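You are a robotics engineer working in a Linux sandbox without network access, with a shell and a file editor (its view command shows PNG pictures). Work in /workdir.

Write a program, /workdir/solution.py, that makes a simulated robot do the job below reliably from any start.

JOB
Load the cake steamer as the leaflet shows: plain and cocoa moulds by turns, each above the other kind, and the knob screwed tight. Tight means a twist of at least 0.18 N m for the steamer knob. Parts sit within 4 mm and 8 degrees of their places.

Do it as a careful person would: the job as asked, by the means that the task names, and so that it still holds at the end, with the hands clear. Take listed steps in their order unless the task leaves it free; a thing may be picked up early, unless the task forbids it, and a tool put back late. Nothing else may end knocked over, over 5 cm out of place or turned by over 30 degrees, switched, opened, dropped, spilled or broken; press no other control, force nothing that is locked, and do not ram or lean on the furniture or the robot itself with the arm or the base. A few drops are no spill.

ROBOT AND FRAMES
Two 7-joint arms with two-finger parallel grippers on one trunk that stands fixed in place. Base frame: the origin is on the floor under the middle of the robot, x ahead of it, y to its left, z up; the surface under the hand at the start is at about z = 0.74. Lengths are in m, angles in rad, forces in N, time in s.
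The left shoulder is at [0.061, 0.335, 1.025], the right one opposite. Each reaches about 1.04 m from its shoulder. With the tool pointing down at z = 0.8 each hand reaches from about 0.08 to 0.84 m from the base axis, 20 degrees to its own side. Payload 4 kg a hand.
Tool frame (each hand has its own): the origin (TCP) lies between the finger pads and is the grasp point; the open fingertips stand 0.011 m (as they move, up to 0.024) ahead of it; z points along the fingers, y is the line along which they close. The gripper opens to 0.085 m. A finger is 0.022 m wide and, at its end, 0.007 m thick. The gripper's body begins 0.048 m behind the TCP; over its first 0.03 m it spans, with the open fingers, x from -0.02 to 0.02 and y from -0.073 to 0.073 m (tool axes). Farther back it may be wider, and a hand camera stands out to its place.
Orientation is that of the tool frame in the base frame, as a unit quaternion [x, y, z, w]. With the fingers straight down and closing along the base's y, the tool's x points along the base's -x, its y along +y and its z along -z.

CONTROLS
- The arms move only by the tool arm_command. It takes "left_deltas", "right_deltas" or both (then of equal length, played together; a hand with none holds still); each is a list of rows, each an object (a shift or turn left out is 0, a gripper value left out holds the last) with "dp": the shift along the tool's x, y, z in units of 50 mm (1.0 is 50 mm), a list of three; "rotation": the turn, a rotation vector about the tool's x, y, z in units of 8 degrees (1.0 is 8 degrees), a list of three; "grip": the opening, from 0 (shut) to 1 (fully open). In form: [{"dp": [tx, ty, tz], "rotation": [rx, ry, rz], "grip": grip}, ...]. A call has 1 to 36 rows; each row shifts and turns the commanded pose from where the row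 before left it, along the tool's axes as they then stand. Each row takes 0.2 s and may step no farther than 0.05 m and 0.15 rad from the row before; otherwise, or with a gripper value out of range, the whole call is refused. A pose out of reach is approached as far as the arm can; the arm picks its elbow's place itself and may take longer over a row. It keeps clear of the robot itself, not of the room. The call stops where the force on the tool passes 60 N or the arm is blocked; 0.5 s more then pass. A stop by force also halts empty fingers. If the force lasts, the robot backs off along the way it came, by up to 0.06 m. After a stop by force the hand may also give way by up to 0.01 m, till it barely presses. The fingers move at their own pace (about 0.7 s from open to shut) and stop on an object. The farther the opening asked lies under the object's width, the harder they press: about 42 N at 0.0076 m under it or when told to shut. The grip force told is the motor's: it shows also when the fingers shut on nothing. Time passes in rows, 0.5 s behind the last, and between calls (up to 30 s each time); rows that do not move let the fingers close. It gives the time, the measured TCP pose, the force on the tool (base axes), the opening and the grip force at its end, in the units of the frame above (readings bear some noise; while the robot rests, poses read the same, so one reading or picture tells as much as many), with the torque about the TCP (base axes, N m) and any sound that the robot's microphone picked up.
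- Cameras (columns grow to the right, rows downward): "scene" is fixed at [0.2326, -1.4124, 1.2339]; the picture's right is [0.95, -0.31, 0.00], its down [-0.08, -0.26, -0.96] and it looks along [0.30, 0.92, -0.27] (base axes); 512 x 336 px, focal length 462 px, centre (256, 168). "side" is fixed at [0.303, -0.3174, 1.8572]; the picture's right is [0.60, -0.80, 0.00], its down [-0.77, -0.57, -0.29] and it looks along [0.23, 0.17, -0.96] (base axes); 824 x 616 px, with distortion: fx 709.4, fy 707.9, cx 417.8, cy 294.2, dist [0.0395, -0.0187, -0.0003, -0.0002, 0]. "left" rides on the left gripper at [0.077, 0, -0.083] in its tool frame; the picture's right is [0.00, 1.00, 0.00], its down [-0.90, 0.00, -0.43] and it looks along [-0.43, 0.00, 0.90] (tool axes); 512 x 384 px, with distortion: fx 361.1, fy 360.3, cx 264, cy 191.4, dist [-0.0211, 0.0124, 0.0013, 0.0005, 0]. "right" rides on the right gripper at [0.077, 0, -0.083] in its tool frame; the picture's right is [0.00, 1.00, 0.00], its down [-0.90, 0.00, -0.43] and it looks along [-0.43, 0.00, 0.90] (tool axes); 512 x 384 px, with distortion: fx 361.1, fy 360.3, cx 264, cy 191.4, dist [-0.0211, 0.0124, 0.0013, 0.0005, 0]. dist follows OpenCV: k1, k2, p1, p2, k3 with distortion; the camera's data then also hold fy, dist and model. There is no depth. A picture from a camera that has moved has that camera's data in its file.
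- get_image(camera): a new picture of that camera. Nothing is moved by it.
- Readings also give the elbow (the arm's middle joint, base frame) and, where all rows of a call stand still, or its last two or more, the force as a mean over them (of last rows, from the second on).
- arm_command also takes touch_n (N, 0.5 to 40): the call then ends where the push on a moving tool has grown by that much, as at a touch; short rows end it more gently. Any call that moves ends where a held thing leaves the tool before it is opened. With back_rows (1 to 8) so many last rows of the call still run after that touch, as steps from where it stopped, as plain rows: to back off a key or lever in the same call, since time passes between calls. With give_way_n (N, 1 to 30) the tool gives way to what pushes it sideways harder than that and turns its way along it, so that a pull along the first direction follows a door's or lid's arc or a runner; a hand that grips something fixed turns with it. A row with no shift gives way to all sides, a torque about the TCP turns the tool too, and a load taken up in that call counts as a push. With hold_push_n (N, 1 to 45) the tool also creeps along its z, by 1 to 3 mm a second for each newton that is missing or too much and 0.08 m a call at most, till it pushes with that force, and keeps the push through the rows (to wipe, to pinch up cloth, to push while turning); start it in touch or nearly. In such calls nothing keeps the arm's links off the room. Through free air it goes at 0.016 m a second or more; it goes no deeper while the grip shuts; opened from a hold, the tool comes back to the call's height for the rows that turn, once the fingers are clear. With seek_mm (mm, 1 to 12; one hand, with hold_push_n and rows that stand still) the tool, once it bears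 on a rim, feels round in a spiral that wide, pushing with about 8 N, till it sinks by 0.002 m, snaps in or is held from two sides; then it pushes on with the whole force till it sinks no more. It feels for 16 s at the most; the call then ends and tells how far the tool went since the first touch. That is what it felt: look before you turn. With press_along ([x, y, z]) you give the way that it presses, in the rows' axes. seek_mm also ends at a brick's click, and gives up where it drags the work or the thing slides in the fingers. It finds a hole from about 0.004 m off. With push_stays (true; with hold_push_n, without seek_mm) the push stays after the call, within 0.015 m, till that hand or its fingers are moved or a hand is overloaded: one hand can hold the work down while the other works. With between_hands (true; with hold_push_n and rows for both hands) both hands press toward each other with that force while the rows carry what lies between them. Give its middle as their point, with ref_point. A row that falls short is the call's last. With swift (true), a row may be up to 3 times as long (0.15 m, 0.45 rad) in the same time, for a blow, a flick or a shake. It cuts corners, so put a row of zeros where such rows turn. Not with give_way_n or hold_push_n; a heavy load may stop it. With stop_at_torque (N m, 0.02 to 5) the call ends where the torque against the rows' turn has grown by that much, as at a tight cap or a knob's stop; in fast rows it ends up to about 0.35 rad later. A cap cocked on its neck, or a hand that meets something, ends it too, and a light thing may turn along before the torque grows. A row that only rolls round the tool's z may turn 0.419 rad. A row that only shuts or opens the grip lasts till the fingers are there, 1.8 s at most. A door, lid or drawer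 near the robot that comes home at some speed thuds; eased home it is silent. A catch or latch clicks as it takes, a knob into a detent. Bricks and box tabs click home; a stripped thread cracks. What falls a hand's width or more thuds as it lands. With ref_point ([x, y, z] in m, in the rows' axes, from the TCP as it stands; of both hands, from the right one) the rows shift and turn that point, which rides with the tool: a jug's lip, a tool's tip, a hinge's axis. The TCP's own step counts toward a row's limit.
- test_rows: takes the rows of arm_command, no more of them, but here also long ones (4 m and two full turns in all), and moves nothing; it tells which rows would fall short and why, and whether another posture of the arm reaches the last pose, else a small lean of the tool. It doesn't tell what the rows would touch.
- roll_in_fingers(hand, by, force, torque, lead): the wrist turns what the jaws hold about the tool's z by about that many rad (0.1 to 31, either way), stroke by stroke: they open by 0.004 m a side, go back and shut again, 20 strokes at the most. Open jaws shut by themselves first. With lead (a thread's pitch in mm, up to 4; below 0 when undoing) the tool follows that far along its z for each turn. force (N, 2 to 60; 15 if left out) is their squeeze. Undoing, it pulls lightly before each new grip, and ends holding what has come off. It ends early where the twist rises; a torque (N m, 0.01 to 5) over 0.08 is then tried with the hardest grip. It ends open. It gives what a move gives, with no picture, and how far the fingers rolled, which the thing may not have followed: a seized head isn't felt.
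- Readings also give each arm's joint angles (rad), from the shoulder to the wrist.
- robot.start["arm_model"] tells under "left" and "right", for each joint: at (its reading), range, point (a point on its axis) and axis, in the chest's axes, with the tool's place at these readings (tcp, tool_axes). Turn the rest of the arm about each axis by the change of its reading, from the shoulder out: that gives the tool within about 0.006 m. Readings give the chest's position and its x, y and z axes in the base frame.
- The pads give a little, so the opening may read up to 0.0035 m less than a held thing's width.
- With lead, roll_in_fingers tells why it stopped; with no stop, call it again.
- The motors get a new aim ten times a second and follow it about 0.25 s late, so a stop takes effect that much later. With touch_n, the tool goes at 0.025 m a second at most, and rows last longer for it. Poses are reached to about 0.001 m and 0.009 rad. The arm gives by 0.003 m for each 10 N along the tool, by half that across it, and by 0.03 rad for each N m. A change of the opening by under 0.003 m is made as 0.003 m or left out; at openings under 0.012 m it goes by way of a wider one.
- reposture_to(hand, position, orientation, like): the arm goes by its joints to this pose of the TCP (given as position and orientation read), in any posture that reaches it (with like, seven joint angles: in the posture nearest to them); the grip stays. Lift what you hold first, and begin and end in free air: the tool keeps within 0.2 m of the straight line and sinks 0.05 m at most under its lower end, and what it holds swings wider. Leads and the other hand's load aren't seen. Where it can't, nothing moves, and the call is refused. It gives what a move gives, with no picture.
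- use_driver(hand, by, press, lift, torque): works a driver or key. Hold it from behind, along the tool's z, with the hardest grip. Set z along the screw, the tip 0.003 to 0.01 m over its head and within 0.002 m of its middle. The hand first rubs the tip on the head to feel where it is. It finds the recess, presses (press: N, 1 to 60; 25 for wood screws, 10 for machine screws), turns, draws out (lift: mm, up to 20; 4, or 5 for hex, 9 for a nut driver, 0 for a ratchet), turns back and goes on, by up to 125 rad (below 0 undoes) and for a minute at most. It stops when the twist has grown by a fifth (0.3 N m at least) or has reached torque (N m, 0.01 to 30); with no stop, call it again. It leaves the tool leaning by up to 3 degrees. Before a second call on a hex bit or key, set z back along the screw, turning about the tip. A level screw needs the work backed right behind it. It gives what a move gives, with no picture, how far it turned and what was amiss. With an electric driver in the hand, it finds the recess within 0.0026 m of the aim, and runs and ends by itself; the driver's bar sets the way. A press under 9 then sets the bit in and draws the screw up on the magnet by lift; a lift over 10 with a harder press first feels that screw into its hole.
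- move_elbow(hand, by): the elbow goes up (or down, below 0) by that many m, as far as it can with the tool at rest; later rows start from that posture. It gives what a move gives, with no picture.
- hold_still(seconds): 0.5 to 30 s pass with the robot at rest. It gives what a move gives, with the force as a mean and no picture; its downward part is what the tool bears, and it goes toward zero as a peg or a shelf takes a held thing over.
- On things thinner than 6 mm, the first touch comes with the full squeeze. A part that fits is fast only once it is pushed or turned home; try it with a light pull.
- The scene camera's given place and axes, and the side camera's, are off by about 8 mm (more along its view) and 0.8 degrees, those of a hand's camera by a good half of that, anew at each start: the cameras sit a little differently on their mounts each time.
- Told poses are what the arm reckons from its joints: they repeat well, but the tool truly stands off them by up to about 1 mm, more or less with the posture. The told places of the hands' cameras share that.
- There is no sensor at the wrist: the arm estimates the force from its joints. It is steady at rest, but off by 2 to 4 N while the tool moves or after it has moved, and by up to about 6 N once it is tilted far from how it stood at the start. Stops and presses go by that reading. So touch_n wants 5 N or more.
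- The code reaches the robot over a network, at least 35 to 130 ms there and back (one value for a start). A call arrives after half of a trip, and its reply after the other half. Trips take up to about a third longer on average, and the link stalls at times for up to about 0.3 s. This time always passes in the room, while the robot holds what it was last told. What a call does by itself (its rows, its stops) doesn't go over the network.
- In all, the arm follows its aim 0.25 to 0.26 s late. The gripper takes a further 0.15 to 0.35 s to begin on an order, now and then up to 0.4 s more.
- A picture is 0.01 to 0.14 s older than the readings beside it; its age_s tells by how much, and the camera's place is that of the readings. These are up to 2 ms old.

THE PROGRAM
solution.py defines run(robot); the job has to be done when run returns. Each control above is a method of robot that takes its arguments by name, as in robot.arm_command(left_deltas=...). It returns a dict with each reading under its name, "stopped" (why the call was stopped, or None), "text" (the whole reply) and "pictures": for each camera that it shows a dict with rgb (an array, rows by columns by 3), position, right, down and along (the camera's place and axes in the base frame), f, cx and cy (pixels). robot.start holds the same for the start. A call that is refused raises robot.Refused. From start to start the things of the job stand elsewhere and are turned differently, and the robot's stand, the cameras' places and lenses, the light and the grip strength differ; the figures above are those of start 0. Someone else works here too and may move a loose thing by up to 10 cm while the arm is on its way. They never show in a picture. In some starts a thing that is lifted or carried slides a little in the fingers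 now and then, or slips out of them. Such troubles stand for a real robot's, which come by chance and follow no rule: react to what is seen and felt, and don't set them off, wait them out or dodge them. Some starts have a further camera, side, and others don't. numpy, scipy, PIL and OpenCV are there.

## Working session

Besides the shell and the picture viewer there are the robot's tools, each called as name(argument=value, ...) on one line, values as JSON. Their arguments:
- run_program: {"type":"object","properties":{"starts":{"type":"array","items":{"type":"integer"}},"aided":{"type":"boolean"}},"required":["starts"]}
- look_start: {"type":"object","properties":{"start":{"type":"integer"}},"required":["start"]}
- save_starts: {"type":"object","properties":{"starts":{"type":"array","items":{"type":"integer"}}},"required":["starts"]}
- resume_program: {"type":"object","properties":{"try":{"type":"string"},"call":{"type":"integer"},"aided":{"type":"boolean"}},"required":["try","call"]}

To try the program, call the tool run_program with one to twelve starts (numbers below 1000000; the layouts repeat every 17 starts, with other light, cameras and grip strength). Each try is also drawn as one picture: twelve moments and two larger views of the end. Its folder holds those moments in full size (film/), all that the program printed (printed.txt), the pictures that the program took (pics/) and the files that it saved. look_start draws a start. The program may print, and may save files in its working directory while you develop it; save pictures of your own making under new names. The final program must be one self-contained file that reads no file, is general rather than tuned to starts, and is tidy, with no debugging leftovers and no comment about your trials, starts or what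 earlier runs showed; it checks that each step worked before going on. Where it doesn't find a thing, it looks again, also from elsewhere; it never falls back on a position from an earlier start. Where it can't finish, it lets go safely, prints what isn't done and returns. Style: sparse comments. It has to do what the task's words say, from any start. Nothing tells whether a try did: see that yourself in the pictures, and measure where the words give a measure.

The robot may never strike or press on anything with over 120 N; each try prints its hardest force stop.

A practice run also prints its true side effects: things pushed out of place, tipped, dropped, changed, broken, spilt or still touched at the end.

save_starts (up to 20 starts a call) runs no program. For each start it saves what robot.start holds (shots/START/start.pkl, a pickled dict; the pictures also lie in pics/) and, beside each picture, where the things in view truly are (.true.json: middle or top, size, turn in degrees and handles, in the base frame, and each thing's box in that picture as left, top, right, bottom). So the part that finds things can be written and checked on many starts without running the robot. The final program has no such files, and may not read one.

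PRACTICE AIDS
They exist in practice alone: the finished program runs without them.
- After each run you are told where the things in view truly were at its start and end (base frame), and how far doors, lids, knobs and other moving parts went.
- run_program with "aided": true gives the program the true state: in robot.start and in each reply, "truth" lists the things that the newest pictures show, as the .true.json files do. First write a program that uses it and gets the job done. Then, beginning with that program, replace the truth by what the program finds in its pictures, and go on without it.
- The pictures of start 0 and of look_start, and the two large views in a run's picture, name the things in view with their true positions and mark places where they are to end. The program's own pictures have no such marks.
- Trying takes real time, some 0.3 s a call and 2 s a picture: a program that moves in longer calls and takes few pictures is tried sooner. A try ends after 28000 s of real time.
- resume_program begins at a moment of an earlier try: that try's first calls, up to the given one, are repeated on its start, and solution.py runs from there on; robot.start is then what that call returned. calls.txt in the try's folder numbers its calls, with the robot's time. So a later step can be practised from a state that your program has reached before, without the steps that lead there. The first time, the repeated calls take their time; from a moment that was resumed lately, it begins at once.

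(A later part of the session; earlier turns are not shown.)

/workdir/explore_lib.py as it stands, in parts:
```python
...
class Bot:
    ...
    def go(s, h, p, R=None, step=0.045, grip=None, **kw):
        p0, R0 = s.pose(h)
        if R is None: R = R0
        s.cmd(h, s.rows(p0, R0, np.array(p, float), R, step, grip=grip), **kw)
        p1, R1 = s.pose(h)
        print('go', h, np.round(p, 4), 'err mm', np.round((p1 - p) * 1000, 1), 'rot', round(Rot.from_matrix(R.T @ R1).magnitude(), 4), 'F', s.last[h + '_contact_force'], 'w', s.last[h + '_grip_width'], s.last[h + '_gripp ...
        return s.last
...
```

View /workdir/v/a.jpg

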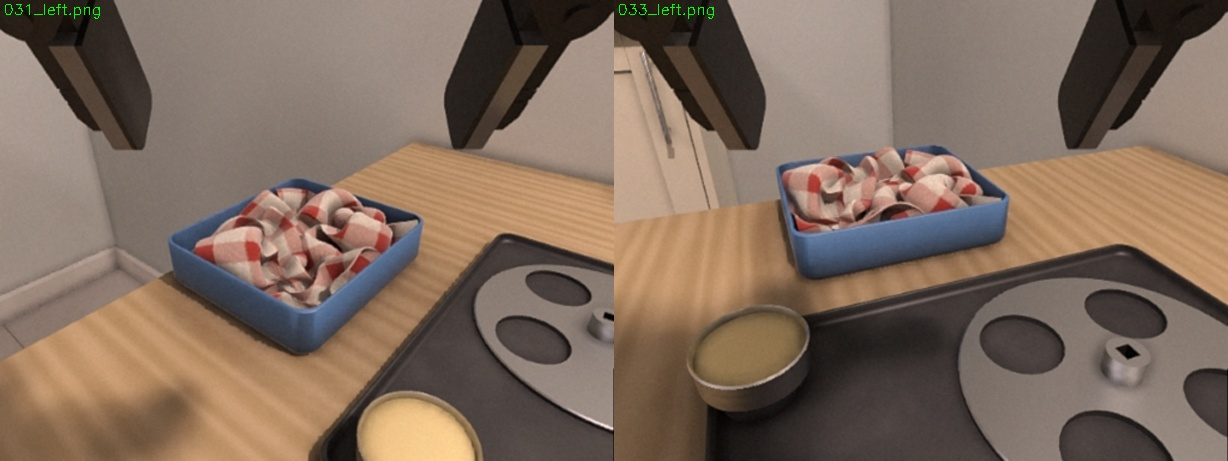

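```bash
cd /workdir
mkdir -p src; cat > src/a_model.py <<'EOF'
"""Loads the cake steamer: moulds, spacer, tier, moulds, spacer, cover, sleeve, knob."""
from collections import namedtuple
from functools import lru_cache

import cv2
import numpy as np
from scipy.spatial.transform import Rotation

DEG = np.pi / 180
UP = np.array([0.0, 0.0, 1.0])
TABLE = 0.74
TRAY_FLOOR = 0.004
CLUTTER = 0.04

# Sizes in m. solids: (radius, bottom, top); hold: height of the fingertips over the part's foot.
Shape = namedtuple('Shape', 'solids bore width hold leans')
MOULD = Shape(((0.0215, 0, 0.018), (0.027, 0.018, 0.033)), 0, 0.054, 0.021,
              (-32, -24, -16, 0, 8, 16, 24, 32))
SHAPES = {
    'plain': MOULD,
    'cocoa': MOULD,
    'spacer': Shape(((0.0088, 0, 0.034),), 0.0062, 0.0176, 0.016, (-30, -20, 0, 20, 30, 38)),
    'tier': Shape(((0.0846, 0, 0.004), (0.0104, 0.004, 0.018)), 0, 0.0208, 0.0058, (35,)),
    'cover': Shape(((0.0846, 0, 0.003), (0.0104, 0.010, 0.026)), 0.0062, 0.0208, 0.012, (15, 25, 35)),
    'sleeve': Shape(((0.0122, 0, 0.020),), 0.0062, 0.0244, 0.009, (-30, -20, 0, 10, 20, 30, 38)),
    'knob': Shape(((0.0157, 0, 0.018),), 0, 0.032, 0.009, (-30, -20, -10, 0, 10, 20, 30)),
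    'stand': Shape(((0.0846, 0.028, 0.032), (0.0104, 0.032, 0.046), (0.0057, 0.046, 0.173),
                    (0.0025, 0.173, 0.189)), 0, 0.008, 0.15, (0, 10, 20, 30)),
}
HOLE_RADIUS = 0.0235
HOLES = 0.037 * np.array([[1, 1, 0], [-1, 1, 0], [-1, -1, 0], [1, -1, 0]])
ROD_TOP = 0.189


class Trouble(Exception):
    pass


def unit(v):
    return v / np.linalg.norm(v, axis=-1, keepdims=True)


def turn(v):
    return Rotation.from_rotvec(v).as_matrix()


def wrap(angle, period=2 * np.pi):
    return (angle + period / 2) % period - period / 2


def level(v):
    return np.hypot(v[..., 0], v[..., 1])


class Thing:
    """A part, with p the middle of its foot and R its axes."""

    def __init__(self, kind, p, R=np.eye(3)):
        self.kind, self.shape = kind, SHAPES[kind]
        self.p, self.R = np.array(p, float), np.array(R, float)
        self.height = self.shape.solids[-1][2]
        self.radius = max(s[0] for s in self.shape.solids)

    def copy(self):
        return Thing(self.kind, self.p, self.R)

    @property
    def yaw(self):
        return np.arctan2(self.R[1, 0], self.R[0, 0])

    @property
    def tilt(self):
        return np.arccos(np.clip(self.R[2, 2], -1, 1))

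    def cylinders(self):
        x, y, z = self.p
        return [(x, y, r, z + bottom, z + top) for r, bottom, top in self.shape.solids]


# A tool pose is [x, y, z, heading, lean]. The fingers close level; they lean from straight
# down toward the heading, which counts whole turns.
def attitude(heading, lean):
    heading, lean = np.broadcast_arrays(heading, lean)
    ch, sh, cl, sl = np.cos(heading), np.sin(heading), np.cos(lean), np.sin(lean)
    rows = [-cl * ch, -sh, sl * ch, -cl * sh, ch, sl * sh, -sl, 0 * cl, -cl]
    return np.stack(rows, -1).reshape(heading.shape + (3, 3))


def axes_of(pose):
    return attitude(pose[..., 3], pose[..., 4])


def shifted(pose, by):
    return pose + np.r_[by, 0, 0]


def raised(pose, by):
    return shifted(pose, by * UP)


def fingertip(opening):
    return np.sqrt(0.05715 ** 2 - (opening / 2 - 0.005) ** 2) - 0.0325


def grip_pose(shape, foot, heading, lean):
    """The pose in which the lowest corners of the pads lie on the part's sides."""
    across = 0.0085 * np.clip(lean / (30 * DEG), -1, 1)
    point = foot + UP * (shape.hold + (0.011 - abs(across)) * abs(np.sin(lean)))
    tcp = point - attitude(heading, lean) @ [across, 0, fingertip(shape.width)]
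    return np.concatenate([tcp, np.stack(np.broadcast_arrays(heading, lean), -1)], -1)


def finger_boxes(opening):
    y, tip = opening / 2, fingertip(opening)
    boxes = [(-0.011, 0.011, y, y + 0.007, tip - 0.006, tip),
             (-0.011, 0.011, y, y + 0.014, tip - 0.040, tip - 0.006),
             (-0.0195, 0.0195, y, y + 0.033, tip - 0.056, tip - 0.040),
             (-0.0195, 0.0195, y, y / 2 + 0.053, -0.05, tip - 0.056)]
    return boxes + [(a, b, -d, -c, e, f) for a, b, c, d, e, f in boxes]


BODY_BOXES = [(-0.0195, 0.0195, -0.073, 0.073, -0.095, -0.048),
              (-0.055, -0.031, -0.018, 0.018, -0.120, -0.083),
              (0.035, 0.065, -0.006, 0.006, -0.125, -0.103),
              (0.062, 0.099, -0.015, 0.015, -0.116, -0.083),
              (0.035, 0.077, -0.047, 0.047, -0.170, -0.133)]


@lru_cache(maxsize=None)
def hand_points(opening):
    """Points on the hand's skin, in tool axes."""
    points = []
    for box in finger_boxes(opening) + BODY_BOXES:
        spans = np.reshape(box, (3, 2))
        ticks = [np.linspace(a, b, int((b - a) / 0.011) + 2) for a, b in spans]
        grid = np.stack(np.meshgrid(*ticks), -1).reshape(-1, 3)
        points.append(grid[np.isin(grid[:, 0], spans[0]) | (grid[:, 2] == spans[2, 1])])
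    around = np.arange(0, 360, 15) * DEG
    for z in (-0.10, -0.12, -0.14, -0.16, -0.19, -0.22):
        points.append(np.c_[0.038 * np.cos(around), 0.038 * np.sin(around), 0 * around + z])
    return np.vstack(points)


def gap_to(points, cylinders):
    """For each set of points, its least distance to posts that rise from the table."""
    gap = np.full(len(points), 0.1)
    low, high = points.min(1) - 0.05, points.max(1) + 0.05
    for x, y, r, _, top in cylinders:
        near = ((low[:, 0] < x + r) & (high[:, 0] > x - r) & (low[:, 1] < y + r)
                & (high[:, 1] > y - r) & (low[:, 2] < top))
        if near.any():
            q = points[near]
            out, over = np.hypot(q[..., 0] - x, q[..., 1] - y) - r, q[..., 2] - top
            d = np.where((out > 0) & (over > 0), np.hypot(out, over), np.maximum(out, over))
            gap[near] = np.minimum(gap[near], d.min(1))
    return gap


def placed_at(points, poses):
    return poses[:, None, :3] + points @ np.swapaxes(axes_of(poses), 1, 2)
EOF
cat > src/b_arm.py <<'EOF'


def between(a, b, step, swing):
    """Poses from just after a up to b."""
    d = b - a
    count = max(np.linalg.norm(d[:3]) / step, np.hypot(d[3], d[4]) / swing, 1)
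    count = int(np.ceil(count - 1e-6))
    return a + d * np.arange(1, count + 1)[:, None] / count


class Arm:
    def __init__(self, robot, name):
        self.robot, self.name = robot, name
        self.side = 1 if name == 'left' else -1
        self.shoulder = np.array(robot.start['chest position']) + [0.061, 0.335 * self.side, 0]
        self.mount = np.zeros(6)
        self.held = None
        self.read(robot.start)
        self.aim = (self.p, self.R)

    def read(self, reply):
        def value(key):
            return reply[f'{self.name}_{key}']
        self.reply = reply
        self.p = np.array(value('position'))
        self.R = Rotation.from_quat(value('orientation')).as_matrix()
        self.opening = value('grip_width')
        self.force = np.array(value('contact_force'))
        rough = self.bearing(self.p - 0.31 * self.R[:, 2]) + self.side * (np.pi - value('joint angles')[6])
        heading = rough + wrap(np.arctan2(-self.R[0, 1], self.R[1, 1]) - rough)
        self.pose = np.r_[self.p, heading, np.arctan2(-self.R[2, 0], -self.R[2, 2])]

    def bearing(self, point):
        d = point - self.shoulder
        return np.arctan2(d[..., 1], d[..., 0])

    def margins(self, poses):
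        """The reach (m) and the wrist roll (rad) that the poses leave to spare."""
        wrist = poses[..., :3] - 0.3095 * axes_of(poses)[..., 2]
        span = np.linalg.norm(wrist - self.shoulder, axis=-1)
        roll = self.side * (poses[..., 3] - self.bearing(wrist))
        reach = np.minimum(np.minimum(0.734 - span, span - 0.27), level(wrist - self.shoulder) - 0.15)
        return reach, np.minimum(roll + 3 * DEG, 345 * DEG - roll)

    def play(self, poses, **options):
        """Goes through the poses, one a row. Returns why it stopped, if it did."""
        for first in range(0, len(poses), 36):
            rows = []
            p, R = self.aim
            for pose in poses[first:first + 36]:
                axes = axes_of(pose)
                rows.append({'dp': (R.T @ (pose[:3] - p) / 0.05).tolist(),
                             'rotation': (Rotation.from_matrix(R.T @ axes).as_rotvec() / (8 * DEG)).tolist()})
                p, R = pose[:3], axes
            self.read(self.robot.arm_command(**{self.name + '_deltas': rows}, **options))
            slack = Rotation.from_matrix(R.T @ self.R).as_rotvec()
            astray = np.linalg.norm(self.p - p) > 0.004 or np.linalg.norm(slack) > 0.03
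            if self.reply['stopped'] or astray:
                self.aim = (self.p, self.R)
                return self.reply['stopped'] or 'fell short'
            self.aim = (p + 0.3 * (self.p - p), R @ turn(0.3 * slack))
        return None

    def move(self, *goals, speed=0.18, **options):
        poses, here = [], self.pose
        for goal in goals:
            if poses:
                poses.append(here)
            poses.extend(between(here, goal, 0.2 * speed, 0.12))
            here = goal
        return self.play(poses, **options)

    def feel(self, goal, speed=0.02, force=9):
        """Goes to the goal until something is met. Returns the distance that is left."""
        left = np.inf
        for _ in range(5):
            stopped = self.move(goal, speed=speed, touch_n=force)
            before, left = left, np.linalg.norm(goal[:3] - self.p)
            # Joint friction can pass for a touch, so a touch only counts when it repeats.
            if not stopped or left < 0.0015 or before - left < 0.002:
                break
            speed = min(speed, 0.012)
        return left

    def grip(self, opening):
        rows = [{'grip': float(np.clip(opening / 0.085, 0, 1))}]
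        self.read(self.robot.arm_command(**{self.name + '_deltas': rows}))

    def take(self, thing):
        self.held = Thing(thing.kind, self.R.T @ (thing.p - self.p), self.R.T @ thing.R)

    def load(self):
        return Thing(self.held.kind, self.p + self.R @ self.held.p, self.R @ self.held.R)

    def holds(self):
        return abs(self.opening - self.held.shape.width + 0.001) < 0.005

    def skin(self):
        points = hand_points(round(self.opening, 3))
        if self.held:
            around = np.arange(0, 360, 12) * DEG
            ring = np.c_[np.cos(around), np.sin(around), 0 * around]
            body = np.vstack([ring * s + UP * bottom for r, bottom, _ in self.held.shape.solids
                              for s in np.arange(r, 0, -0.015)])
            points = np.vstack([points, self.held.p + body @ self.held.R.T])
        return points


Plan = namedtuple('Plan', 'cost arm thing pick place')


def strain(margin, least, enough):
    """0 with enough margin, 1 with the least, and out of the question below that."""
    return np.where(margin < least, np.inf, np.clip((enough - margin) / (enough - least), 0, 1) ** 2)


class Room:
    """What stands on the table, and the ways of the hands among it."""

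    def __init__(self):
        self.table = TABLE
        self.stand = None
        self.stack = []
        self.loose = []
        self.back = 0.8
        self.sides = (-np.inf, np.inf)

    def things(self):
        return ([self.stand] if self.stand else []) + self.stack + self.loose

    def fence(self):
        """The leaflet leans behind the parts, and other things may stand beside them."""
        self.back = max(t.p[0] + t.radius for t in self.things())
        self.sides = (min(t.p[1] - t.radius for t in self.things()) - 0.04,
                      max(t.p[1] + t.radius for t in self.things()) + 0.04)

    def clearance(self, points, but=None):
        gap = gap_to(points, [c for t in self.things() if t is not but for c in t.cylinders()])
        x, y, z = points[..., 0], points[..., 1], points[..., 2] - self.table
        leaflet = 0.85 * (self.back + 0.02 + 0.55 * z - x)
        beside = np.maximum(z - 0.06, np.minimum(y - self.sides[0], self.sides[1] - y))
        return np.minimum(gap, np.minimum(leaflet, beside).min(1))

    def strain_of(self, arm, poses, opening, rise, but=None):
        """How awkward each pose is to come down to from rise above it."""
        reach, roll = np.minimum(arm.margins(poses), arm.margins(raised(poses, rise)))
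        cost = strain(reach, 0.002, 0.04) + strain(roll, 0, 25 * DEG)
        wrist = poses[:, :3] - 0.3095 * axes_of(poses)[..., 2]
        cost += 3 * np.clip(arm.side * (poses[:, 1] - wrist[:, 1]), 0, None)
        fine = np.isfinite(cost)
        if fine.any():
            gap = self.clearance(placed_at(hand_points(opening), poses[fine]), but)
            cost[fine] += 3 * strain(gap, 0.0012, 0.014)
        return cost

    def hover(self, thing):
        """How far to lift a loose part so that it clears all the others."""
        return self.table + CLUTTER + 0.018 - thing.p[2]

    def plans(self, arm, thing, seat, rise):
        """The best way for each lean in which the arm can take the thing to its seat."""
        shape, found = thing.shape, []
        headings = arm.side * np.arange(-70, 380, 10) * DEG
        ends = headings + (wrap(seat.yaw - thing.yaw, np.pi / 2) if thing.kind == 'tier' else 0)
        change = ends[None] - headings[:, None]
        for lean in np.array(shape.leans) * DEG:
            picks, places = grip_pose(shape, thing.p, headings, lean), grip_pose(shape, seat.p, ends, lean)
            first = self.strain_of(arm, picks, round(shape.width + 0.012, 3), self.hover(thing), thing)
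            second = self.strain_of(arm, places, round(shape.width + 0.006, 3), rise, self.floor_of(seat))
            cost = (first[:, None] + second[None] + 0.15 * abs(change) + 0.2 * abs(lean)
                    + 0.03 * abs(headings - arm.pose[3])[:, None])
            if thing.kind == 'tier':
                cost[abs(wrap(change - seat.yaw + thing.yaw, np.pi / 2)) > 0.01] = np.inf
            i, j = np.unravel_index(np.argmin(cost), cost.shape)
            if np.isfinite(cost[i, j]):
                found.append(Plan(cost[i, j], arm, thing, picks[i], places[j]))
        return found

    def floor_of(self, seat):
        return None

    def route(self, arm, goal):
        """Waypoints from where the arm is to the goal, well clear of everything."""
        here, skin = arm.pose, arm.skin()
        routes = [[goal]]
        aside = np.r_[0.52, 0.24 * arm.side]

        def outside(pose):
            away = pose[:2] - self.stand.p[:2] if self.stand else np.zeros(2)
            if not 0.03 < np.linalg.norm(away) < 0.12:
                return pose
            return shifted(pose, np.r_[0.05 * unit(unit(away) + unit(aside - pose[:2])), 0])

        for z in (max(here[2], goal[2]), self.table + 0.17, self.table + 0.25):
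            a, b = (np.r_[q[:2], max(q[2], z), q[3:]] for q in (here, goal))
            c, d = outside(here), outside(goal)
            z = max(a[2], b[2])
            middle = [np.r_[aside, z, here[3:]], np.r_[aside, z, goal[3:]]]
            routes += [[a, goal], [b, goal], [a, b, goal], [c, d, goal], [c, np.r_[d[:3], here[3:]], d, goal],
                       middle + [goal], [a] + middle + [b, goal], [c] + middle + [d, goal]]
        best, least = None, np.inf
        for route in routes:
            stops = [here] + route
            length = sum(np.linalg.norm((b - a) * [1, 1, 1, 0.1, 0.1]) + 0.02 for a, b in zip(stops, stops[1:]))
            if length >= least:
                continue
            poses = np.vstack([here] + [between(a, b, 0.015, 0.15) for a, b in zip(stops, stops[1:])])
            points = placed_at(skin, poses)
            gap = np.minimum(self.clearance(points), points[..., 2].min(1) - self.table - CLUTTER + 0.008)
            reach, roll = arm.margins(poses)
            cost = length
            # Near its two ends a route needs no more room than those ends have.
            away = np.minimum(*(np.linalg.norm((poses - q) * [1, 1, 1, 0.1, 0.1], axis=1) for q in (here, goal)))
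            for margin, enough in ((gap, 0.025), (reach, 0.015), (0.1 * roll, 0.01)):
                wanted = np.minimum(enough, min(margin[0], margin[-1]) + 0.2 * away)
                cost += 100 * max(0, (wanted - margin).max() - 0.001)
                cost += np.inf if margin.min() < min(0, margin[0] - 0.001) else 0
            if cost < least:
                best, least = route, cost
        return best
EOF
cat > mk.sh <<'EOF'
#!/bin/bash
cd /workdir; cat src/a_model.py src/b_arm.py src/c_vision.py src/d_job.py "$@" > solution.py; python3 -m py_compile solution.py
EOF
chmod +x mk.sh; touch src/c_vision.py src/d_job.py
cat > dev_plan.py <<'EOF'
import pickle,json,glob,time,sys
from solution import *
NAMES={'plain batter mould':'plain','cocoa batter mould':'cocoa','spacer tube':'spacer','steamer tier':'tier','drip cover':'cover','grip sleeve':'sleeve','steamer knob':'knob','steamer stand':'stand'}
def truth_things(s):
    seen={}
    for f in glob.glob(f'shots/{s}/pics/*.true.json'):
        for t in json.load(open(f))['things']:
            if t['name'] in NAMES: seen[(t['name'],tuple(t['centre']))]=Thing(NAMES[t['name']],[*t['centre'][:2],t['foot_top_z'][0]],turn(UP*t['yaw']*DEG))
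    return list(seen.values())
class Rb: pass
if __name__=='__main__':
  for s in map(int,sys.argv[1:]):
    rb=Rb();rb.start=pickle.load(open(f'shots/{s}/start.pkl','rb'))
    arms=[Arm(rb,'left'),Arm(rb,'right')];room=Room();T=truth_things(s)
    room.stand=st=[t for t in T if t.kind=='stand'][0];room.loose=[t for t in T if t.kind!='stand'];room.fence()
    R=turn(UP*wrap(st.yaw,np.pi/2));steps=[]
    for lv,z in enumerate((.014,.066)):
        for k in (0,3,1,2): steps.append(Thing(('plain','cocoa')[(k+lv)%2],st.p+R@HOLES[k]+UP*z))
        steps+= [Thing('spacer',st.p+UP*.046),Thing('tier',st.p+UP*.080,R)] if lv==0 else [Thing('spacer',st.p+UP*.098),Thing('cover',st.p+UP*.132),Thing('sleeve',st.p+UP*.158),Thing('knob',st.p+UP*.178)]
    print('== start',s,st.p,round(wrap(st.yaw,np.pi/2)/DEG))
    for seat in steps:
        t0=time.time();rise=.046 if seat.kind in('plain','cocoa') else st.p[2]+ROD_TOP+.012-seat.p[2]
        P=[p for a in arms for t in room.loose if t.kind==seat.kind for p in room.plans(a,t,seat,rise)]
        if not P: print(seat.kind,'NONE');continue
        p=min(P,key=lambda p:p.cost);w=seat.shape.width
        g1=room.clearance(placed_at(hand_points(round(w+.012,3)),p.pick[None]),p.thing)[0];g2=room.clearance(placed_at(hand_points(round(w+.006,3)),p.place[None]))[0]
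        print(f'{seat.kind:7s}{p.arm.name:6s} cost {p.cost:.2f} lean {p.pick[4]/DEG:4.0f} h {p.pick[3]/DEG:5.0f}->{p.place[3]/DEG:5.0f} gap {g1*1e3:3.0f} {g2*1e3:3.0f} reach {p.arm.margins(p.pick)[0]*1e3:4.0f} {p.arm.margins(raised(p.place,rise))[0]*1e3:4.0f} t {time.time()-t0:.1f}')
        room.loose.remove(p.thing);room.stack.append(seat);p.arm.pose=p.place
EOF
./mk.sh; python3 dev_plan.py 0 1
```

```text
== start 0 [ 0.646 -0.144  0.74 ] 4
plain  right  cost 1.75 lean    0 h   -80->  -80 gap  30   4 reach   71   61 t 0.7
cocoa  right  cost 1.78 lean  -16 h   -80->  -80 gap  26   4 reach  163   80 t 0.6
cocoa  left   cost 1.74 lean    8 h     0->    0 gap  24   4 reach   99   52 t 0.6
plain  right  cost 1.88 lean    8 h  -310-> -310 gap  24   4 reach  199  184 t 0.5
spacer left   cost 1.22 lean   38 h     0->    0 gap  34   6 reach  163   86 t 0.3
tier   right  cost 0.85 lean   35 h  -290-> -286 gap  79   8 reach   62  163 t 0.0
cocoa  right  cost 1.71 lean    0 h  -290-> -290 gap  22   4 reach  210   50 t 0.3
plain  right  cost 1.71 lean    0 h  -270-> -270 gap  35   4 reach  213   66 t 0.2
plain  right  cost 1.83 lean   16 h  -250-> -240 gap  34   4 reach   42  103 t 0.2
cocoa  right  cost 1.76 lean    0 h  -140-> -140 gap 100   4 reach   96  136 t 0.2
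spacer right  cost 1.19 lean  -30 h  -140-> -140 gap  44   6 reach  222  211 t 0.1
cover  right  cost 0.83 lean   15 h  -280-> -280 gap  37   8 reach   52  100 t 0.0
sleeve left   cost 0.50 lean   30 h   -10->  -10 gap  17   9 reach   74   74 t 0.1
knob   right  cost 0.09 lean   10 h  -300-> -300 gap  23  13 reach   41  104 t 0.1
== start 1 [ 0.685 -0.036  0.74 ] -5
plain  left   cost 1.94 lean  -32 h    90->   90 gap  32   4 reach  167   44 t 0.5
cocoa  right  cost 1.83 lean  -16 h   -90->  -90 gap  21   4 reach   56   44 t 0.5
cocoa  right  cost 1.75 lean    0 h   -10->  -10 gap  30   4 reach   77   42 t 0.5
plain  right  cost 1.95 lean  -32 h  -120-> -120 gap  17   4 reach  204  213 t 0.5
spacer right  cost 1.19 lean  -30 h  -120-> -120 gap  28   6 reach  112  123 t 0.2
tier   left   cost 1.06 lean   35 h    10->    5 gap  35   8 reach  206  114 t 0.0
cocoa  left   cost 1.95 lean  -32 h    90->   90 gap  34   4 reach  111   36 t 0.2
plain  right  cost 1.79 lean  -16 h  -100-> -100 gap  29   4 reach  175   47 t 0.2
plain  left   cost 1.74 lean    0 h   120->  120 gap  24   4 reach  175   34 t 0.2
cocoa  right  cost 1.72 lean    0 h  -130-> -130 gap  51   4 reach  220   68 t 0.2
spacer left   cost 1.19 lean  -30 h   120->  120 gap  38   6 reach  115  100 t 0.1
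cover  right  cost 0.84 lean   15 h  -290-> -290 gap  37   8 reach   49   50 t 0.0
sleeve left   cost 0.47 lean  -20 h   150->  150 gap  26   9 reach   51   71 t 0.0
knob NONE
```

```bash
cd /workdir; python3 - <<'EOF'
import re
a=open('src/a_model.py').read()
a=a.replace("""            d = np.where((out > 0)""","""            if r > 0.05:
                over = 7 * over  # the height of a plate is known well
            d = np.where((out > 0)""")
open('src/a_model.py','w').write(a)
b=open('src/b_arm.py').read()
b=b.replace("""    def floor_of(self, seat):
        return None

""","").replace(", rise, self.floor_of(seat))",", rise)")
b=b.replace("""        cost += 3 * np.clip(arm.side * (poses[:, 1] - wrist[:, 1]), 0, None)
""","""        cost += 3 * np.clip(arm.side * (self.stand.p[1] - wrist[:, 1]), 0, None)
""")
open('src/b_arm.py','w').write(b)
EOF
cat > dev_aided.py <<'EOF'

import pickle
NAMES={'plain batter mould':'plain','cocoa batter mould':'cocoa','spacer tube':'spacer','steamer tier':'tier','drip cover':'cover','grip sleeve':'sleeve','steamer knob':'knob','steamer stand':'stand'}
def truth_of(r):
    out=[]
    for t in r['truth']:
        if t['name'] in NAMES:
            k=NAMES[t['name']];o=Thing(k,t['centre'],turn(UP*t['yaw']*DEG));o.p[2]=t['foot_top_z'][0];o.info=t;out.append(o)
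    return out
class Dev:
    def __init__(s,robot):
        s.robot=robot;s.arms=[Arm(robot,'left'),Arm(robot,'right')];s.room=Room();s.n=0
    def pic(s,arm,tag):
        r=s.robot.get_image(camera=arm.name);s.n+=1
        r['tag']=tag;r['tcp']=(arm.p,arm.R);r['opening']=arm.opening;r['held']=arm.held and (arm.held.kind,arm.held.p,arm.held.R)
        pickle.dump(r,open(f'x{s.n:03d}_{arm.name}_{tag}.pkl','wb'));return truth_of(r)
    def go(s,arm,goal):
        rt=s.room.route(arm,goal)
        if rt is None: raise Trouble(f'no route {arm.pose} {goal}')
        st=arm.move(*rt)
        if st: print('ROUTE STOP',st,arm.pose,goal)
    def aim(s,arm,target,dist,h,lean):
        R=attitude(h,lean);cam=target-dist*R@[-.43,0,.903]
        return np.r_[cam-R@[.077,0,-.083],h,lean]
    def park(s,arm):
        s.go(arm,s.aim(arm,s.room.stand.p+[0,arm.side*.13,.08],.40,-arm.side*10*DEG,30*DEG)+[0,arm.side*.1,0,0,0])
    def info(s,T,kind,p):
        c=[t for t in T if t.kind==kind]
        if not c: return None
        return min(c,key=lambda t:np.linalg.norm(t.p-p))
    def put(s,seat):
        room=s.room;st=room.stand;mould=seat.kind in('plain','cocoa')
        rise=.046 if mould else st.p[2]+ROD_TOP+.008-seat.p[2]
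        for tries in range(3):
            P=[p for a in s.arms for t in room.loose if t.kind==seat.kind for p in room.plans(a,t,seat,rise)]
            if seat.kind=='knob': P=[p for p in P if p.pick[4]==0] or P
            p=min(P,key=lambda p:p.cost);arm=p.arm;other=[a for a in s.arms if a is not arm][0];w=seat.shape.width
            print(f'== {seat.kind} {arm.name} cost {p.cost:.2f} lean {p.pick[4]/DEG:.0f} h {p.pick[3]/DEG:.0f}->{p.place[3]/DEG:.0f} t={arm.reply["t"]}')
            s.park(other);arm.grip(min(w+.03,.085))
            up=room.hover(p.thing);s.go(arm,raised(p.pick,up));t=s.info(s.pic(arm,'hover_'+seat.kind),seat.kind,p.thing.p)
            if t is None or np.linalg.norm(t.p-p.thing.p)<.002: break
            print('MOVED',p.thing.p,t.p);p.thing.p=t.p;p.thing.R=t.R
        arm.grip(w+.012)
        left=arm.feel(p.pick,speed=.025);arm.grip(w-(.005 if mould else .008));arm.take(p.thing);room.loose.remove(p.thing)
        print('  left %.1f width %.4f F %.0f'%(left*1e3,arm.opening,arm.reply[arm.name+'_gripper_force']))
        stp=arm.move(raised(p.pick,up),speed=.08)
        t=s.info(s.pic(arm,'lift_'+seat.kind),seat.kind,arm.load().p)
        if t: print('  lift',stp,np.round((t.p-arm.load().p)*1e3,1),'tilt',t.info['tilt'],arm.force,arm.opening)
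        goal=p.place.copy();s.go(arm,raised(goal,rise))
        T=s.pic(arm,'over_'+seat.kind)+s.pic(other,'watch_'+seat.kind);t=s.info(T,seat.kind,arm.load().p)
        if t: print('  over',np.round((t.p-arm.load().p)*1e3,1),'tilt',t.info['tilt'],'yaw',t.info['yaw'],'to seat',np.round((t.p-seat.p)*1e3,1))
        if seat.kind=='knob': return arm
        left=arm.feel(raised(goal,.0005),speed=.025)
        print('  seat left %.1f'%(left*1e3),arm.force,arm.reply['stopped'])
        arm.grip(w+.006);arm.held=None;room.stack.append(seat);arm.move(raised(goal,rise),speed=.1)
        T=s.pic(arm,'after_'+seat.kind);t=s.info(T,seat.kind,seat.p);u=s.info(T,'stand',st.p)
        if t: print('  after',np.round((t.p-seat.p)*1e3,1),'tilt',t.info['tilt'],'stand',u and (np.round((u.p-st.p)*1e3,1),u.info['yaw']))
        if u: st.p[:2]=u.p[:2];st.R=turn(UP*wrap(u.yaw,np.pi/2))
def run(robot):
    s=Dev(robot);room=s.room;T=truth_of(robot.start)
    room.stand=st=[t for t in T if t.kind=='stand'][0];room.loose=[t for t in T if t.kind!='stand'];room.fence()
    st.R=turn(UP*wrap(st.yaw,np.pi/2))
    for lv,z in enumerate((.014,.066)):
        for k in (0,3,1,2): s.put(Thing(('plain','cocoa')[(k+lv)%2],st.p+st.R@HOLES[k]+UP*z))
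        for k,z in ((('spacer',.046),('tier',.080)),(('spacer',.098),('cover',.132),('sleeve',.158),('knob',.178)))[lv]:
            s.put(Thing(k,st.p+UP*z,st.R))
EOF
./mk.sh dev_aided.py; python3 dev_plan.py 1 | cut -c1-100
```

```text
== start 1 [ 0.685 -0.036  0.74 ] -5
plain  left   cost 0.58 lean  -32 h    80->   80 gap  27  14 reach  139   15 t 0.4
cocoa  right  cost 0.11 lean  -16 h   -90->  -90 gap  88  13 reach  197   44 t 0.5
cocoa  left   cost 0.11 lean  -16 h   170->  170 gap  53  13 reach  199  127 t 0.5
plain  right  cost 0.21 lean  -32 h  -120-> -140 gap  17  13 reach  204  219 t 0.5
spacer left   cost 1.19 lean  -30 h   170->  170 gap  27   6 reach  167  112 t 0.2
tier   left   cost 1.01 lean   35 h    10->    5 gap  35   8 reach  206  114 t 0.0
cocoa  left   cost 0.85 lean  -32 h    90->   90 gap  89   8 reach  111   36 t 0.2
plain  right  cost 0.11 lean  -16 h   -90->  -90 gap  39  15 reach  160   34 t 0.2
plain  left   cost 0.11 lean  -16 h   120->  130 gap  17  13 reach  211  114 t 0.2
cocoa  right  cost 0.09 lean  -16 h  -140-> -140 gap  18  13 reach  152  151 t 0.2
spacer right  cost 1.19 lean  -30 h  -140-> -140 gap  52   6 reach  154  149 t 0.1
cover  right  cost 0.83 lean   15 h  -290-> -290 gap  37   8 reach   49   50 t 0.0
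sleeve left   cost 0.47 lean  -20 h   150->  150 gap  26   9 reach   51   71 t 0.1
knob NONE
```

run_program(starts=[0], aided=true)

```text
start 0: the program crashed; ended at 0 s after 0 calls; force stops 0; side effects: none; picture: runs/006_start0/film.png
truly, at the start (base frame, m): steamer stand middle [0.646, -0.144, 0.834], turned 4.0 degrees; steamer tier middle [0.717, 0.155, 0.753], turned -90.0 degrees; drip cover middle [0.71, -0.498, 0.757], turned 79.0 degrees; spacer tube middle [0.61, 0.08, 0.761], turned 85.0 degrees; spacer tube middle [0.659, -0.353, 0.761], turned 180.0 degrees; grip sleeve middle [0.796, -0.01, 0.754], turned 80.0 degrees; plain batter mould middle [0.542, 0.116, 0.76], turned -164.0 degrees; cocoa batter mould middle [0.55, 0.011, 0.76], turned 135.0 degrees; cocoa batter mould middle [0.65, 0.018, 0.76], turned -90.0 degrees; plain batter mould middle [0.539, 0.212, 0.76], turned -11.0 degrees; cocoa batter mould middle [0.58, -0.349, 0.76], turned 161.0 degrees; plain batter mould middle [0.565, -0.535, 0.76], turned -90.0 degrees; plain batter mould middle [0.565, -0.445, 0.76], turned -90.0 degrees; cocoa batter mould middle [0.413, -0.412, 0.756], turned -82.0 degrees; steamer knob middle [0.777, -0.345, 0.753], turned -90.0 degrees; brown baking tray middle [0.665, -0.44, 0.746], turned -90.0 degrees
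truly, at the end (base frame, m): steamer stand middle [0.646, -0.144, 0.834], turned 4.0 degrees; steamer tier middle [0.717, 0.155, 0.753], turned -90.0 degrees; drip cover middle [0.71, -0.498, 0.757], turned 79.0 degrees; spacer tube middle [0.61, 0.08, 0.761], turned 85.0 degrees; spacer tube middle [0.659, -0.353, 0.761], turned 180.0 degrees; grip sleeve middle [0.796, -0.01, 0.754], turned 80.0 degrees; plain batter mould middle [0.542, 0.116, 0.76], turned -164.0 degrees; cocoa batter mould middle [0.55, 0.011, 0.76], turned 135.0 degrees; cocoa batter mould middle [0.65, 0.018, 0.76], turned -90.0 degrees; plain batter mould middle [0.539, 0.212, 0.76], turned -11.0 degrees; cocoa batter mould middle [0.58, -0.349, 0.76], turned 161.0 degrees; plain batter mould middle [0.565, -0.535, 0.76], turned -90.0 degrees; plain batter mould middle [0.565, -0.445, 0.76], turned -90.0 degrees; cocoa batter mould middle [0.413, -0.412, 0.756], turned -82.0 degrees; steamer knob middle [0.777, -0.345, 0.753], turned -90.0 degrees; brown baking tray middle [0.665, -0.44, 0.746], turned -90.0 degrees
== plain left cost 0.16 lean -32 h 90->90 t=0.0
Traceback (most recent call last):
  File "solution.py", line 443, in run
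    for k in (0,3,1,2): s.put(Thing(('plain','cocoa')[(k+lv)%2],st.p+st.R@HOLES[k]+UP*z))
                        ~~~~~^^^^^^^^^^^^^^^^^^^^^^^^^^^^^^^^^^^^^^^^^^^^^^^^^^^^^^^^^^^^
  File "solution.py", line 418, in put
    s.park(other);arm.grip(min(w+.03,.085))
    ~~~~~~^^^^^^^
  File "solution.py", line 405, in park
    s.go(arm,s.aim(arm,s.room.stand.p+[0,arm.side*.13,.08],.40,-arm.side*10*DEG,30*DEG)+[0,arm.side*.1,0,0,0])
    ~~~~^^^^^^^^^^^^^^^^^^^^^^^^^^^^^^^^^^^^^^^^^^^^^^^^^^^^^^^^^^^^^^^^^^^^^^^^^^^^^^^^^^^^^^^^^^^^^^^^^^^^^^
  File "solution.py", line 398, in go
    if rt is None: raise Trouble(f'no route {arm.pose} {goal}')
                   ^^^^^^^^^^^^^^^^^^^^^^^^^^^^^^^^^^^^^^^^^^^^
<run_path>.Trouble: no route [ 0.499      -0.2128      1.0204      0.00399999 -0.00199999] [ 0.42799073 -0.41244092  1.01342827  0.17453293  0.52359878]
```

```bash
cd /workdir; python3 - <<'EOF'
a=open('src/a_model.py').read()
a=a.replace("(-30, -20, 0, 20, 30, 38)),","(-34, -28, -20, 0, 20, 30, 38)),").replace("0.0058, (35,))","0.0058, (-32, 35))").replace("(15, 25, 35))","(-30, -20, 20, 30))")
a=a.replace('''def hand_points(opening):
    """Points on the hand's skin, in tool axes."""
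    points = []
    for box in finger_boxes(opening) + BODY_BOXES:
        spans = np.reshape(box, (3, 2))
        ticks = [np.linspace(a, b, int((b - a) / 0.011) + 2) for a, b in spans]
        grid = np.stack(np.meshgrid(*ticks), -1).reshape(-1, 3)
        points.append(grid[np.isin(grid[:, 0], spans[0]) | (grid[:, 2] == spans[2, 1])])
    around = np.arange(0, 360, 15) * DEG
    for z in (-0.10, -0.12, -0.14, -0.16, -0.19, -0.22):
        points.append(np.c_[0.038 * np.cos(around), 0.038 * np.sin(around), 0 * around + z])
    return np.vstack(points)
''','''def hand_points(opening):
    """Points on the skin of the fingers and of the body, in tool axes."""
    def skin(box):
        spans = np.reshape(box, (3, 2))
        ticks = [np.linspace(a, b, int((b - a) / 0.011) + 2) for a, b in spans]
        grid = np.stack(np.meshgrid(*ticks), -1).reshape(-1, 3)
        return grid[np.isin(grid[:, 0], spans[0]) | (grid[:, 2] == spans[2, 1])]
    barrel = [0.038 * circle(24) + UP * z for z in (-0.10, -0.12, -0.14, -0.16, -0.19, -0.22)]
    return (np.vstack([skin(box) for box in finger_boxes(opening)]),
            np.vstack([skin(box) for box in BODY_BOXES] + barrel))
''')
a=a.replace('''class Thing:''','''def circle(count):
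    around = np.arange(count) * 2 * np.pi / count
    return np.c_[np.cos(around), np.sin(around), 0 * around]


class Thing:''')
open('src/a_model.py','w').write(a)
b=open('src/b_arm.py').read()
b=b.replace('''        points = hand_points(round(self.opening, 3))
        if self.held:
            around = np.arange(0, 360, 12) * DEG
            ring = np.c_[np.cos(around), np.sin(around), 0 * around]
            body = np.vstack([ring * s +''','''        points = np.vstack(hand_points(round(self.opening, 3)))
        if self.held:
            body = np.vstack([circle(30) * s +''')
b=b.replace('''            gap = self.clearance(placed_at(hand_points(opening), poses[fine]), but)
            cost[fine] += 3 * strain(gap, 0.0012, 0.014)
''','''            fingers, body = (self.clearance(placed_at(q, poses[fine]), but) for q in hand_points(opening))
            cost[fine] += 3 * strain(fingers, 0.0012, 0.012) + 3 * strain(body, 0.003, 0.018)
''')
b=b.replace("+ 0.15 * abs(change) + 0.2 * abs(lean)\n","+ 0.15 * abs(change) + 0.2 * abs(lean) + 0.3 * (lean > 0)\n")
open('src/b_arm.py','w').write(b)
d=open('dev_plan.py').read()
d=d.replace("g1=room.clearance(placed_at(hand_points(round(w+.012,3)),p.pick[None]),p.thing)[0];g2=room.clearance(placed_at(hand_points(round(w+.006,3)),p.place[None]))[0]","g1=[int(1e3*room.clearance(placed_at(q,p.pick[None]),p.thing)[0]) for q in hand_points(round(w+.012,3))];g2=[int(1e3*room.clearance(placed_at(q,p.place[None]))[0]) for q in hand_points(round(w+.006,3))]").replace("{g1*1e3:3.0f} {g2*1e3:3.0f}","{g1} {g2}")
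open('dev_plan.py','w').write(d)
d=open('dev_aided.py').read()
d=d.replace("s.go(arm,s.aim(arm,s.room.stand.p+[0,arm.side*.13,.08],.40,-arm.side*10*DEG,30*DEG)+[0,arm.side*.1,0,0,0])","s.go(arm,s.aim(arm,s.room.stand.p+[0,0,.10],.42,arm.side*120*DEG,-78*DEG))")
open('dev_aided.py','w').write(d)
EOF
./mk.sh dev_aided.py; python3 dev_plan.py 0 | cut -c1-100
```

```text
== start 0 [ 0.646 -0.144  0.74 ] 4
plain  left   cost 0.22 lean  -32 h    90->   90 gap [24, 47] [13, 15] reach  215   53 t 0.4
cocoa  right  cost 0.28 lean  -32 h   -80->  -80 gap [23, 44] [14, 14] reach  184   75 t 0.4
cocoa  left   cost 0.22 lean  -32 h   180->  180 gap [18, 40] [13, 15] reach  206  145 t 0.4
plain  right  cost 0.44 lean  -32 h  -130-> -130 gap [22, 41] [12, 13] reach  193  181 t 0.3
spacer left   cost 1.57 lean   38 h   270->  270 gap [59, 32] [6, 13] reach  182   55 t 0.2
tier   left   cost 1.42 lean   35 h     0->    4 gap [63, 33] [7, 12] reach  229   68 t 0.0
cocoa  right  cost 0.20 lean    0 h  -280-> -280 gap [22, 100] [19, 18] reach  210   50 t 0.2
plain  right  cost 0.13 lean    0 h   -70->  -70 gap [45, 44] [20, 16] reach  187   66 t 0.2
plain  left   cost 0.17 lean  -16 h   120->  140 gap [11, 28] [14, 20] reach  172   94 t 0.1
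cocoa  right  cost 0.09 lean  -16 h  -130-> -130 gap [100, 100] [12, 20] reach   64  204 t 0.1
spacer right  cost 1.07 lean  -34 h  -130-> -130 gap [100, 71] [6, 15] reach  227  215 t 0.1
cover  right  cost 0.52 lean  -20 h  -130-> -130 gap [55, 43] [7, 31] reach  103  153 t 0.0
sleeve left   cost 0.27 lean  -30 h   140->  140 gap [14, 37] [9, 52] reach   74   98 t 0.1
knob   right  cost 0.03 lean  -10 h  -130-> -130 gap [24, 32] [12, 100] reach   49  110 t 0.1
```

run_program(starts=[0], aided=true)

```text
start 0: the program ran to its end; ended at 419 s after 241 calls; force stops 0; side effects: none; picture: runs/007_start0/film.png
truly, at the start (base frame, m): steamer stand middle [0.646, -0.144, 0.834], turned 4.0 degrees; steamer tier middle [0.717, 0.155, 0.753], turned -90.0 degrees; drip cover middle [0.71, -0.498, 0.757], turned 79.0 degrees; spacer tube middle [0.61, 0.08, 0.761], turned 85.0 degrees; spacer tube middle [0.659, -0.353, 0.761], turned 180.0 degrees; grip sleeve middle [0.796, -0.01, 0.754], turned 80.0 degrees; plain batter mould middle [0.542, 0.116, 0.76], turned -164.0 degrees; cocoa batter mould middle [0.55, 0.011, 0.76], turned 135.0 degrees; cocoa batter mould middle [0.65, 0.018, 0.76], turned -90.0 degrees; plain batter mould middle [0.539, 0.212, 0.76], turned -11.0 degrees; cocoa batter mould middle [0.58, -0.349, 0.76], turned 161.0 degrees; plain batter mould middle [0.565, -0.535, 0.76], turned -90.0 degrees; plain batter mould middle [0.565, -0.445, 0.76], turned -90.0 degrees; cocoa batter mould middle [0.413, -0.412, 0.756], turned -82.0 degrees; steamer knob middle [0.777, -0.345, 0.753], turned -90.0 degrees; brown baking tray middle [0.665, -0.44, 0.746], turned -90.0 degrees
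truly, at the end (base frame, m): steamer stand middle [0.646, -0.143, 0.834], turned 4.0 degrees; steamer tier middle [0.646, -0.143, 0.829], turned -86.0 degrees; drip cover middle [0.71, -0.498, 0.757], turned 79.0 degrees; spacer tube middle [0.646, -0.142, 0.803], turned 84.0 degrees; spacer tube middle [0.657, -0.348, 0.761], turned 177.0 degrees; grip sleeve middle [0.646, -0.143, 0.848], turned 88.0 degrees; plain batter mould middle [0.68, -0.103, 0.771], turned -165.0 degrees; cocoa batter mould middle [0.687, -0.176, 0.771], turned 133.0 degrees; cocoa batter mould middle [0.606, -0.108, 0.771], turned -90.0 degrees; plain batter mould middle [0.606, -0.109, 0.822], turned 9.0 degrees; cocoa batter mould middle [0.681, -0.102, 0.823], turned 160.0 degrees; plain batter mould middle [0.565, -0.535, 0.76], turned -90.0 degrees; plain batter mould middle [0.613, -0.182, 0.771], turned -91.0 degrees; cocoa batter mould middle [0.612, -0.183, 0.823], turned -82.0 degrees; steamer knob middle [0.777, -0.345, 0.753], turned -90.0 degrees; black baking tray middle [0.665, 0.11, 0.746], turned -90.0 degrees
aw 9.0 to seat [-0.5 -0.3 45. ]
  seat left 0.7 [ 0.3 -0.4  1.3] None
  after [ 0.5 -1.3 -2. ] tilt 3 stand (array([0., 0., 0.]), 4.0)
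== cocoa right cost 0.06 lean -16 h -130->-130 t=236.5
  left 1.0 width 0.0539 F 20
  lift None [-0.3  0.5  0.1] tilt 0 [-0.7  1.  -2.1] 0.0539
  over [-0.2  0.8 -0.1] tilt 0 yaw -82.0 to seat [-0.7 -0.5 45. ]
  seat left 1.0 [-0.3  0.1  1.6] None
  after [ 0.3 -1.5  0. ] tilt 1 stand (array([0., 0., 0.]), 4.0)
== spacer right cost 1.07 lean -34 h -130->-130 t=278.4
ROUTE STOP fell short [ 0.6325     -0.2671      0.8768     -2.26697814 -0.42837138] [ 0.65471482 -0.35810688  0.84048205 -2.26892803 -0.59341195]
  left 19.6 width 0.0095 F 0
  lift fell short [-2.   5.  -1.1] tilt 0 [ 1.9 -0.1  1.3] 0.0095
  over [ -14.5  -10.8 -142. ] tilt 0 yaw 84.0 to seat [  0.   0. -52.]
  seat left 50.2 [ 0.1 -1.6 -2.9] stopped in row 6 (right hand): the force on the tool changed by as much as was asked; the commanded pose now lies on the row's line, as far along as the tool got
  after [  0.   1. -52.] tilt 0 stand (array([0., 0., 0.]), 4.0)
== cover right cost 0.52 lean -20 h -130->-130 t=312.7
ROUTE STOP fell short [ 0.6572     -0.2319      0.9447     -2.27175524 -0.53067457] [ 0.7080598  -0.50031224  0.83668537 -2.26892803 -0.34906585]
  left 68.3 width 0.0129 F 0
  lift fell short [0. 0. 0.] tilt 0 [-0.2 -0.4 -1.4] 0.0129
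  over [   2.8 -345.1 -166.9] tilt 0 yaw 79.0 to seat [  64. -355. -128.]
  seat left 1.3 [-0.1 -0.6  2. ] None
  after [  64. -355. -128.] tilt 0 stand (array([0., 0., 0.]), 4.0)
== sleeve left cost 0.27 lean -30 h 120->120 t=313.6
ROUTE STOP fell short [ 0.5783     -0.2596      0.9891     -2.18163782 -0.85814476] [ 0.51187682 -0.37530816  1.00293201 -2.0943951  -1.36135682]
  left 1.0 width 0.0203 F 18
  lift None [0.9 0.4 0.3] tilt 0 [0.3 1.  1.5] 0.0203
  over [ 0.1  0.6 -0.5] tilt 0 yaw 81.0 to seat [ 0.  0. 39.]
  seat left 0.7 [-0.6  4.6  0.6] None
  after [  0.   0. -60.] tilt 1 stand (array([0., 0., 0.]), 4.0)
== knob right cost 0.68 lean 0 h -120->-120 t=355.1
ROUTE STOP fell short [ 0.5789     -0.2596      0.9882     -2.18116103 -0.84854848] [ 0.777      -0.345       0.83058139 -2.0943951   0.        ]
  left 120.7 width 0.0234 F 0
  lift fell short [0. 0. 0.] tilt 0 [0.4 0.4 0.5] 0.0234
ROUTE STOP fell short [ 0.6465     -0.1428      0.9694     -2.28211674 -0.10994664] [ 0.646      -0.143       0.96958139 -2.0943951   0.        ]
  over [  49.6 -268.5 -143.6] tilt 0 yaw -90.0 to seat [ 131. -202. -174.]
```

```bash
cd /workdir; head -52 runs/007_start0/printed.txt | cut -c1-200; python3 -c "
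import pickle,glob
print(open('runs/007_start0/calls.txt').read().split('\n')[178:184])"
```

```text
== plain left cost 0.22 lean -32 h 90->90 t=0.0
  left 0.4 width 0.0536 F 20
  lift None [-0.2  0.4 -0.6] tilt 0 [ 1.5  3.3 -0.1] 0.0536
  over [ 0.  -0.1 -0.3] tilt 0 yaw -164.0 to seat [-0.3 -0.5 45. ]
  seat left 0.8 [0.1 3.3 1.2] None
  after [-0.3  0.5  0. ] tilt 0 stand (array([0., 0., 0.]), 4.0)
== cocoa right cost 0.26 lean -32 h -80->-80 t=5.2
  left 1.1 width 0.0528 F 20
  lift None [1.9 0.4 0. ] tilt 0 [ 1.  -1.6 -0.2] 0.0528
  over [ 1.5 -0.2  0.4] tilt 0 yaw 133.0 to seat [ 0.5  0.3 45. ]
  seat left 1.1 [ 0.4 -1.5 -0.4] None
  after [1.5 0.3 0. ] tilt 0 stand (array([0., 0., 0.]), 4.0)
== cocoa left cost 0.20 lean -32 h 180->180 t=27.8
  left 1.1 width 0.0539 F 20
  lift None [-0.   0.2 -0.1] tilt 0 [-0.5  0.7 -2.4] 0.0539
  over [1.1 0.5 0. ] tilt 0 yaw -90.0 to seat [ 0.5 -0.3 46. ]
  seat left 1.0 [-0.1  0.3 -0.8] None
  after [-0.5  0.7  0. ] tilt 0 stand (array([0., 0., 0.]), 4.0)
== plain right cost 0.42 lean -32 h -130->-130 t=53.4
  left 0.8 width 0.0536 F 19
  lift None [1.7 0.  0.4] tilt 0 [-0.9 -0.6 -1.3] 0.0536
  over [1.7 1.1 0.5] tilt 0 yaw -91.0 to seat [ 2.3  0.5 45. ]
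  seat left 0.6 [ 1.  -0.4 -0.5] None
  after [ 1.3 -0.5  0. ] tilt 0 stand (array([0., 0., 0.]), 4.0)
== spacer left cost 1.58 lean 38 h 0->0 t=76.9
  left 0.3 width 0.0175 F 29
  lift None [ 0.1  0.1 -0.1] tilt 0 [-0.3  1.1 -1.7] 0.0175
  over [ 0.3 -0.2  0.4] tilt 0 yaw 85.0 to seat [  1.   0. 151.]
  seat left 0.8 [-0.4  1.5  1.8] None
  after [0. 1. 0.] tilt 0 stand (array([0., 0., 0.]), 4.0)
== tier left cost 1.28 lean 35 h 0->4 t=127.8
  left 1.2 width 0.0206 F 41
  lift None [-0.4 -0.3  0.2] tilt 0 [ 0.8  2.2 -2. ] 0.0206
  over [-0.6 -0.2 -1.2] tilt 0 yaw -86.0 to seat [  0.   1. 115.]
  seat left 2.1 [ 0.  -0.4 -3.1] None
  after [1. 0. 0.] tilt 0 stand (array([0., 1., 0.]), 4.0)
== cocoa right cost 0.20 lean 0 h -280->-280 t=128.7
  left 1.2 width 0.0532 F 21
  lift None [0.2 0.5 0.1] tilt 0 [ 1.1 -0.4 -1.2] 0.0532
  over [ 0.5 -0.1  0.4] tilt 0 yaw 160.0 to seat [-0.3  0.5 46. ]
  seat left 0.5 [0.9 0.2 0.3] None
  after [ 0.7  0.5 -4. ] tilt 3 stand (array([0., 0., 0.]), 4.0)
== plain right cost 0.13 lean 0 h -70->-70 t=191.1
ROUTE STOP fell short [ 0.6046     -0.3866      0.8906     -2.47532056  0.00254412] [ 0.565      -0.535       0.83924583 -1.22173048  0.        ]
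  left 136.7 width 0.0493 F 0
  lift fell short [0.2 0.1 0. ] tilt 0 [ 1.  -0.9 -0.9] 0.0493
ROUTE STOP fell short [ 0.5702     -0.4132      0.8941     -2.43295901 -0.01194685] [ 0.68549086 -0.17732888  0.89324583 -1.22173048  0.        ]
  over [ -4.7  -2.  -42. ] tilt 0 yaw -90.0 to seat [-120.5 -357.7  -62. ]
  seat left 201.7 [ 3.6 -1.3  1.7] None
  after [-72.5  -5.7 -52. ] tilt 0 stand (array([0., 0., 0.]), 4.0)
== plain left cost 0.11 lean -16 h 120->140 t=192.1
ROUTE STOP fell short [ 0.5609     -0.3447      0.895      -2.25143795 -0.16281753] [ 0.51187682 -0.37530816  1.00293201 -2.0943951  -1.36135682]
['179 300.9 s arm_command', '180 301.6 s arm_command', '181 301.7 s get_image', '182 303.9 s arm_command', '183 303.9 s get_image', '184 304.0 s get_image']
```

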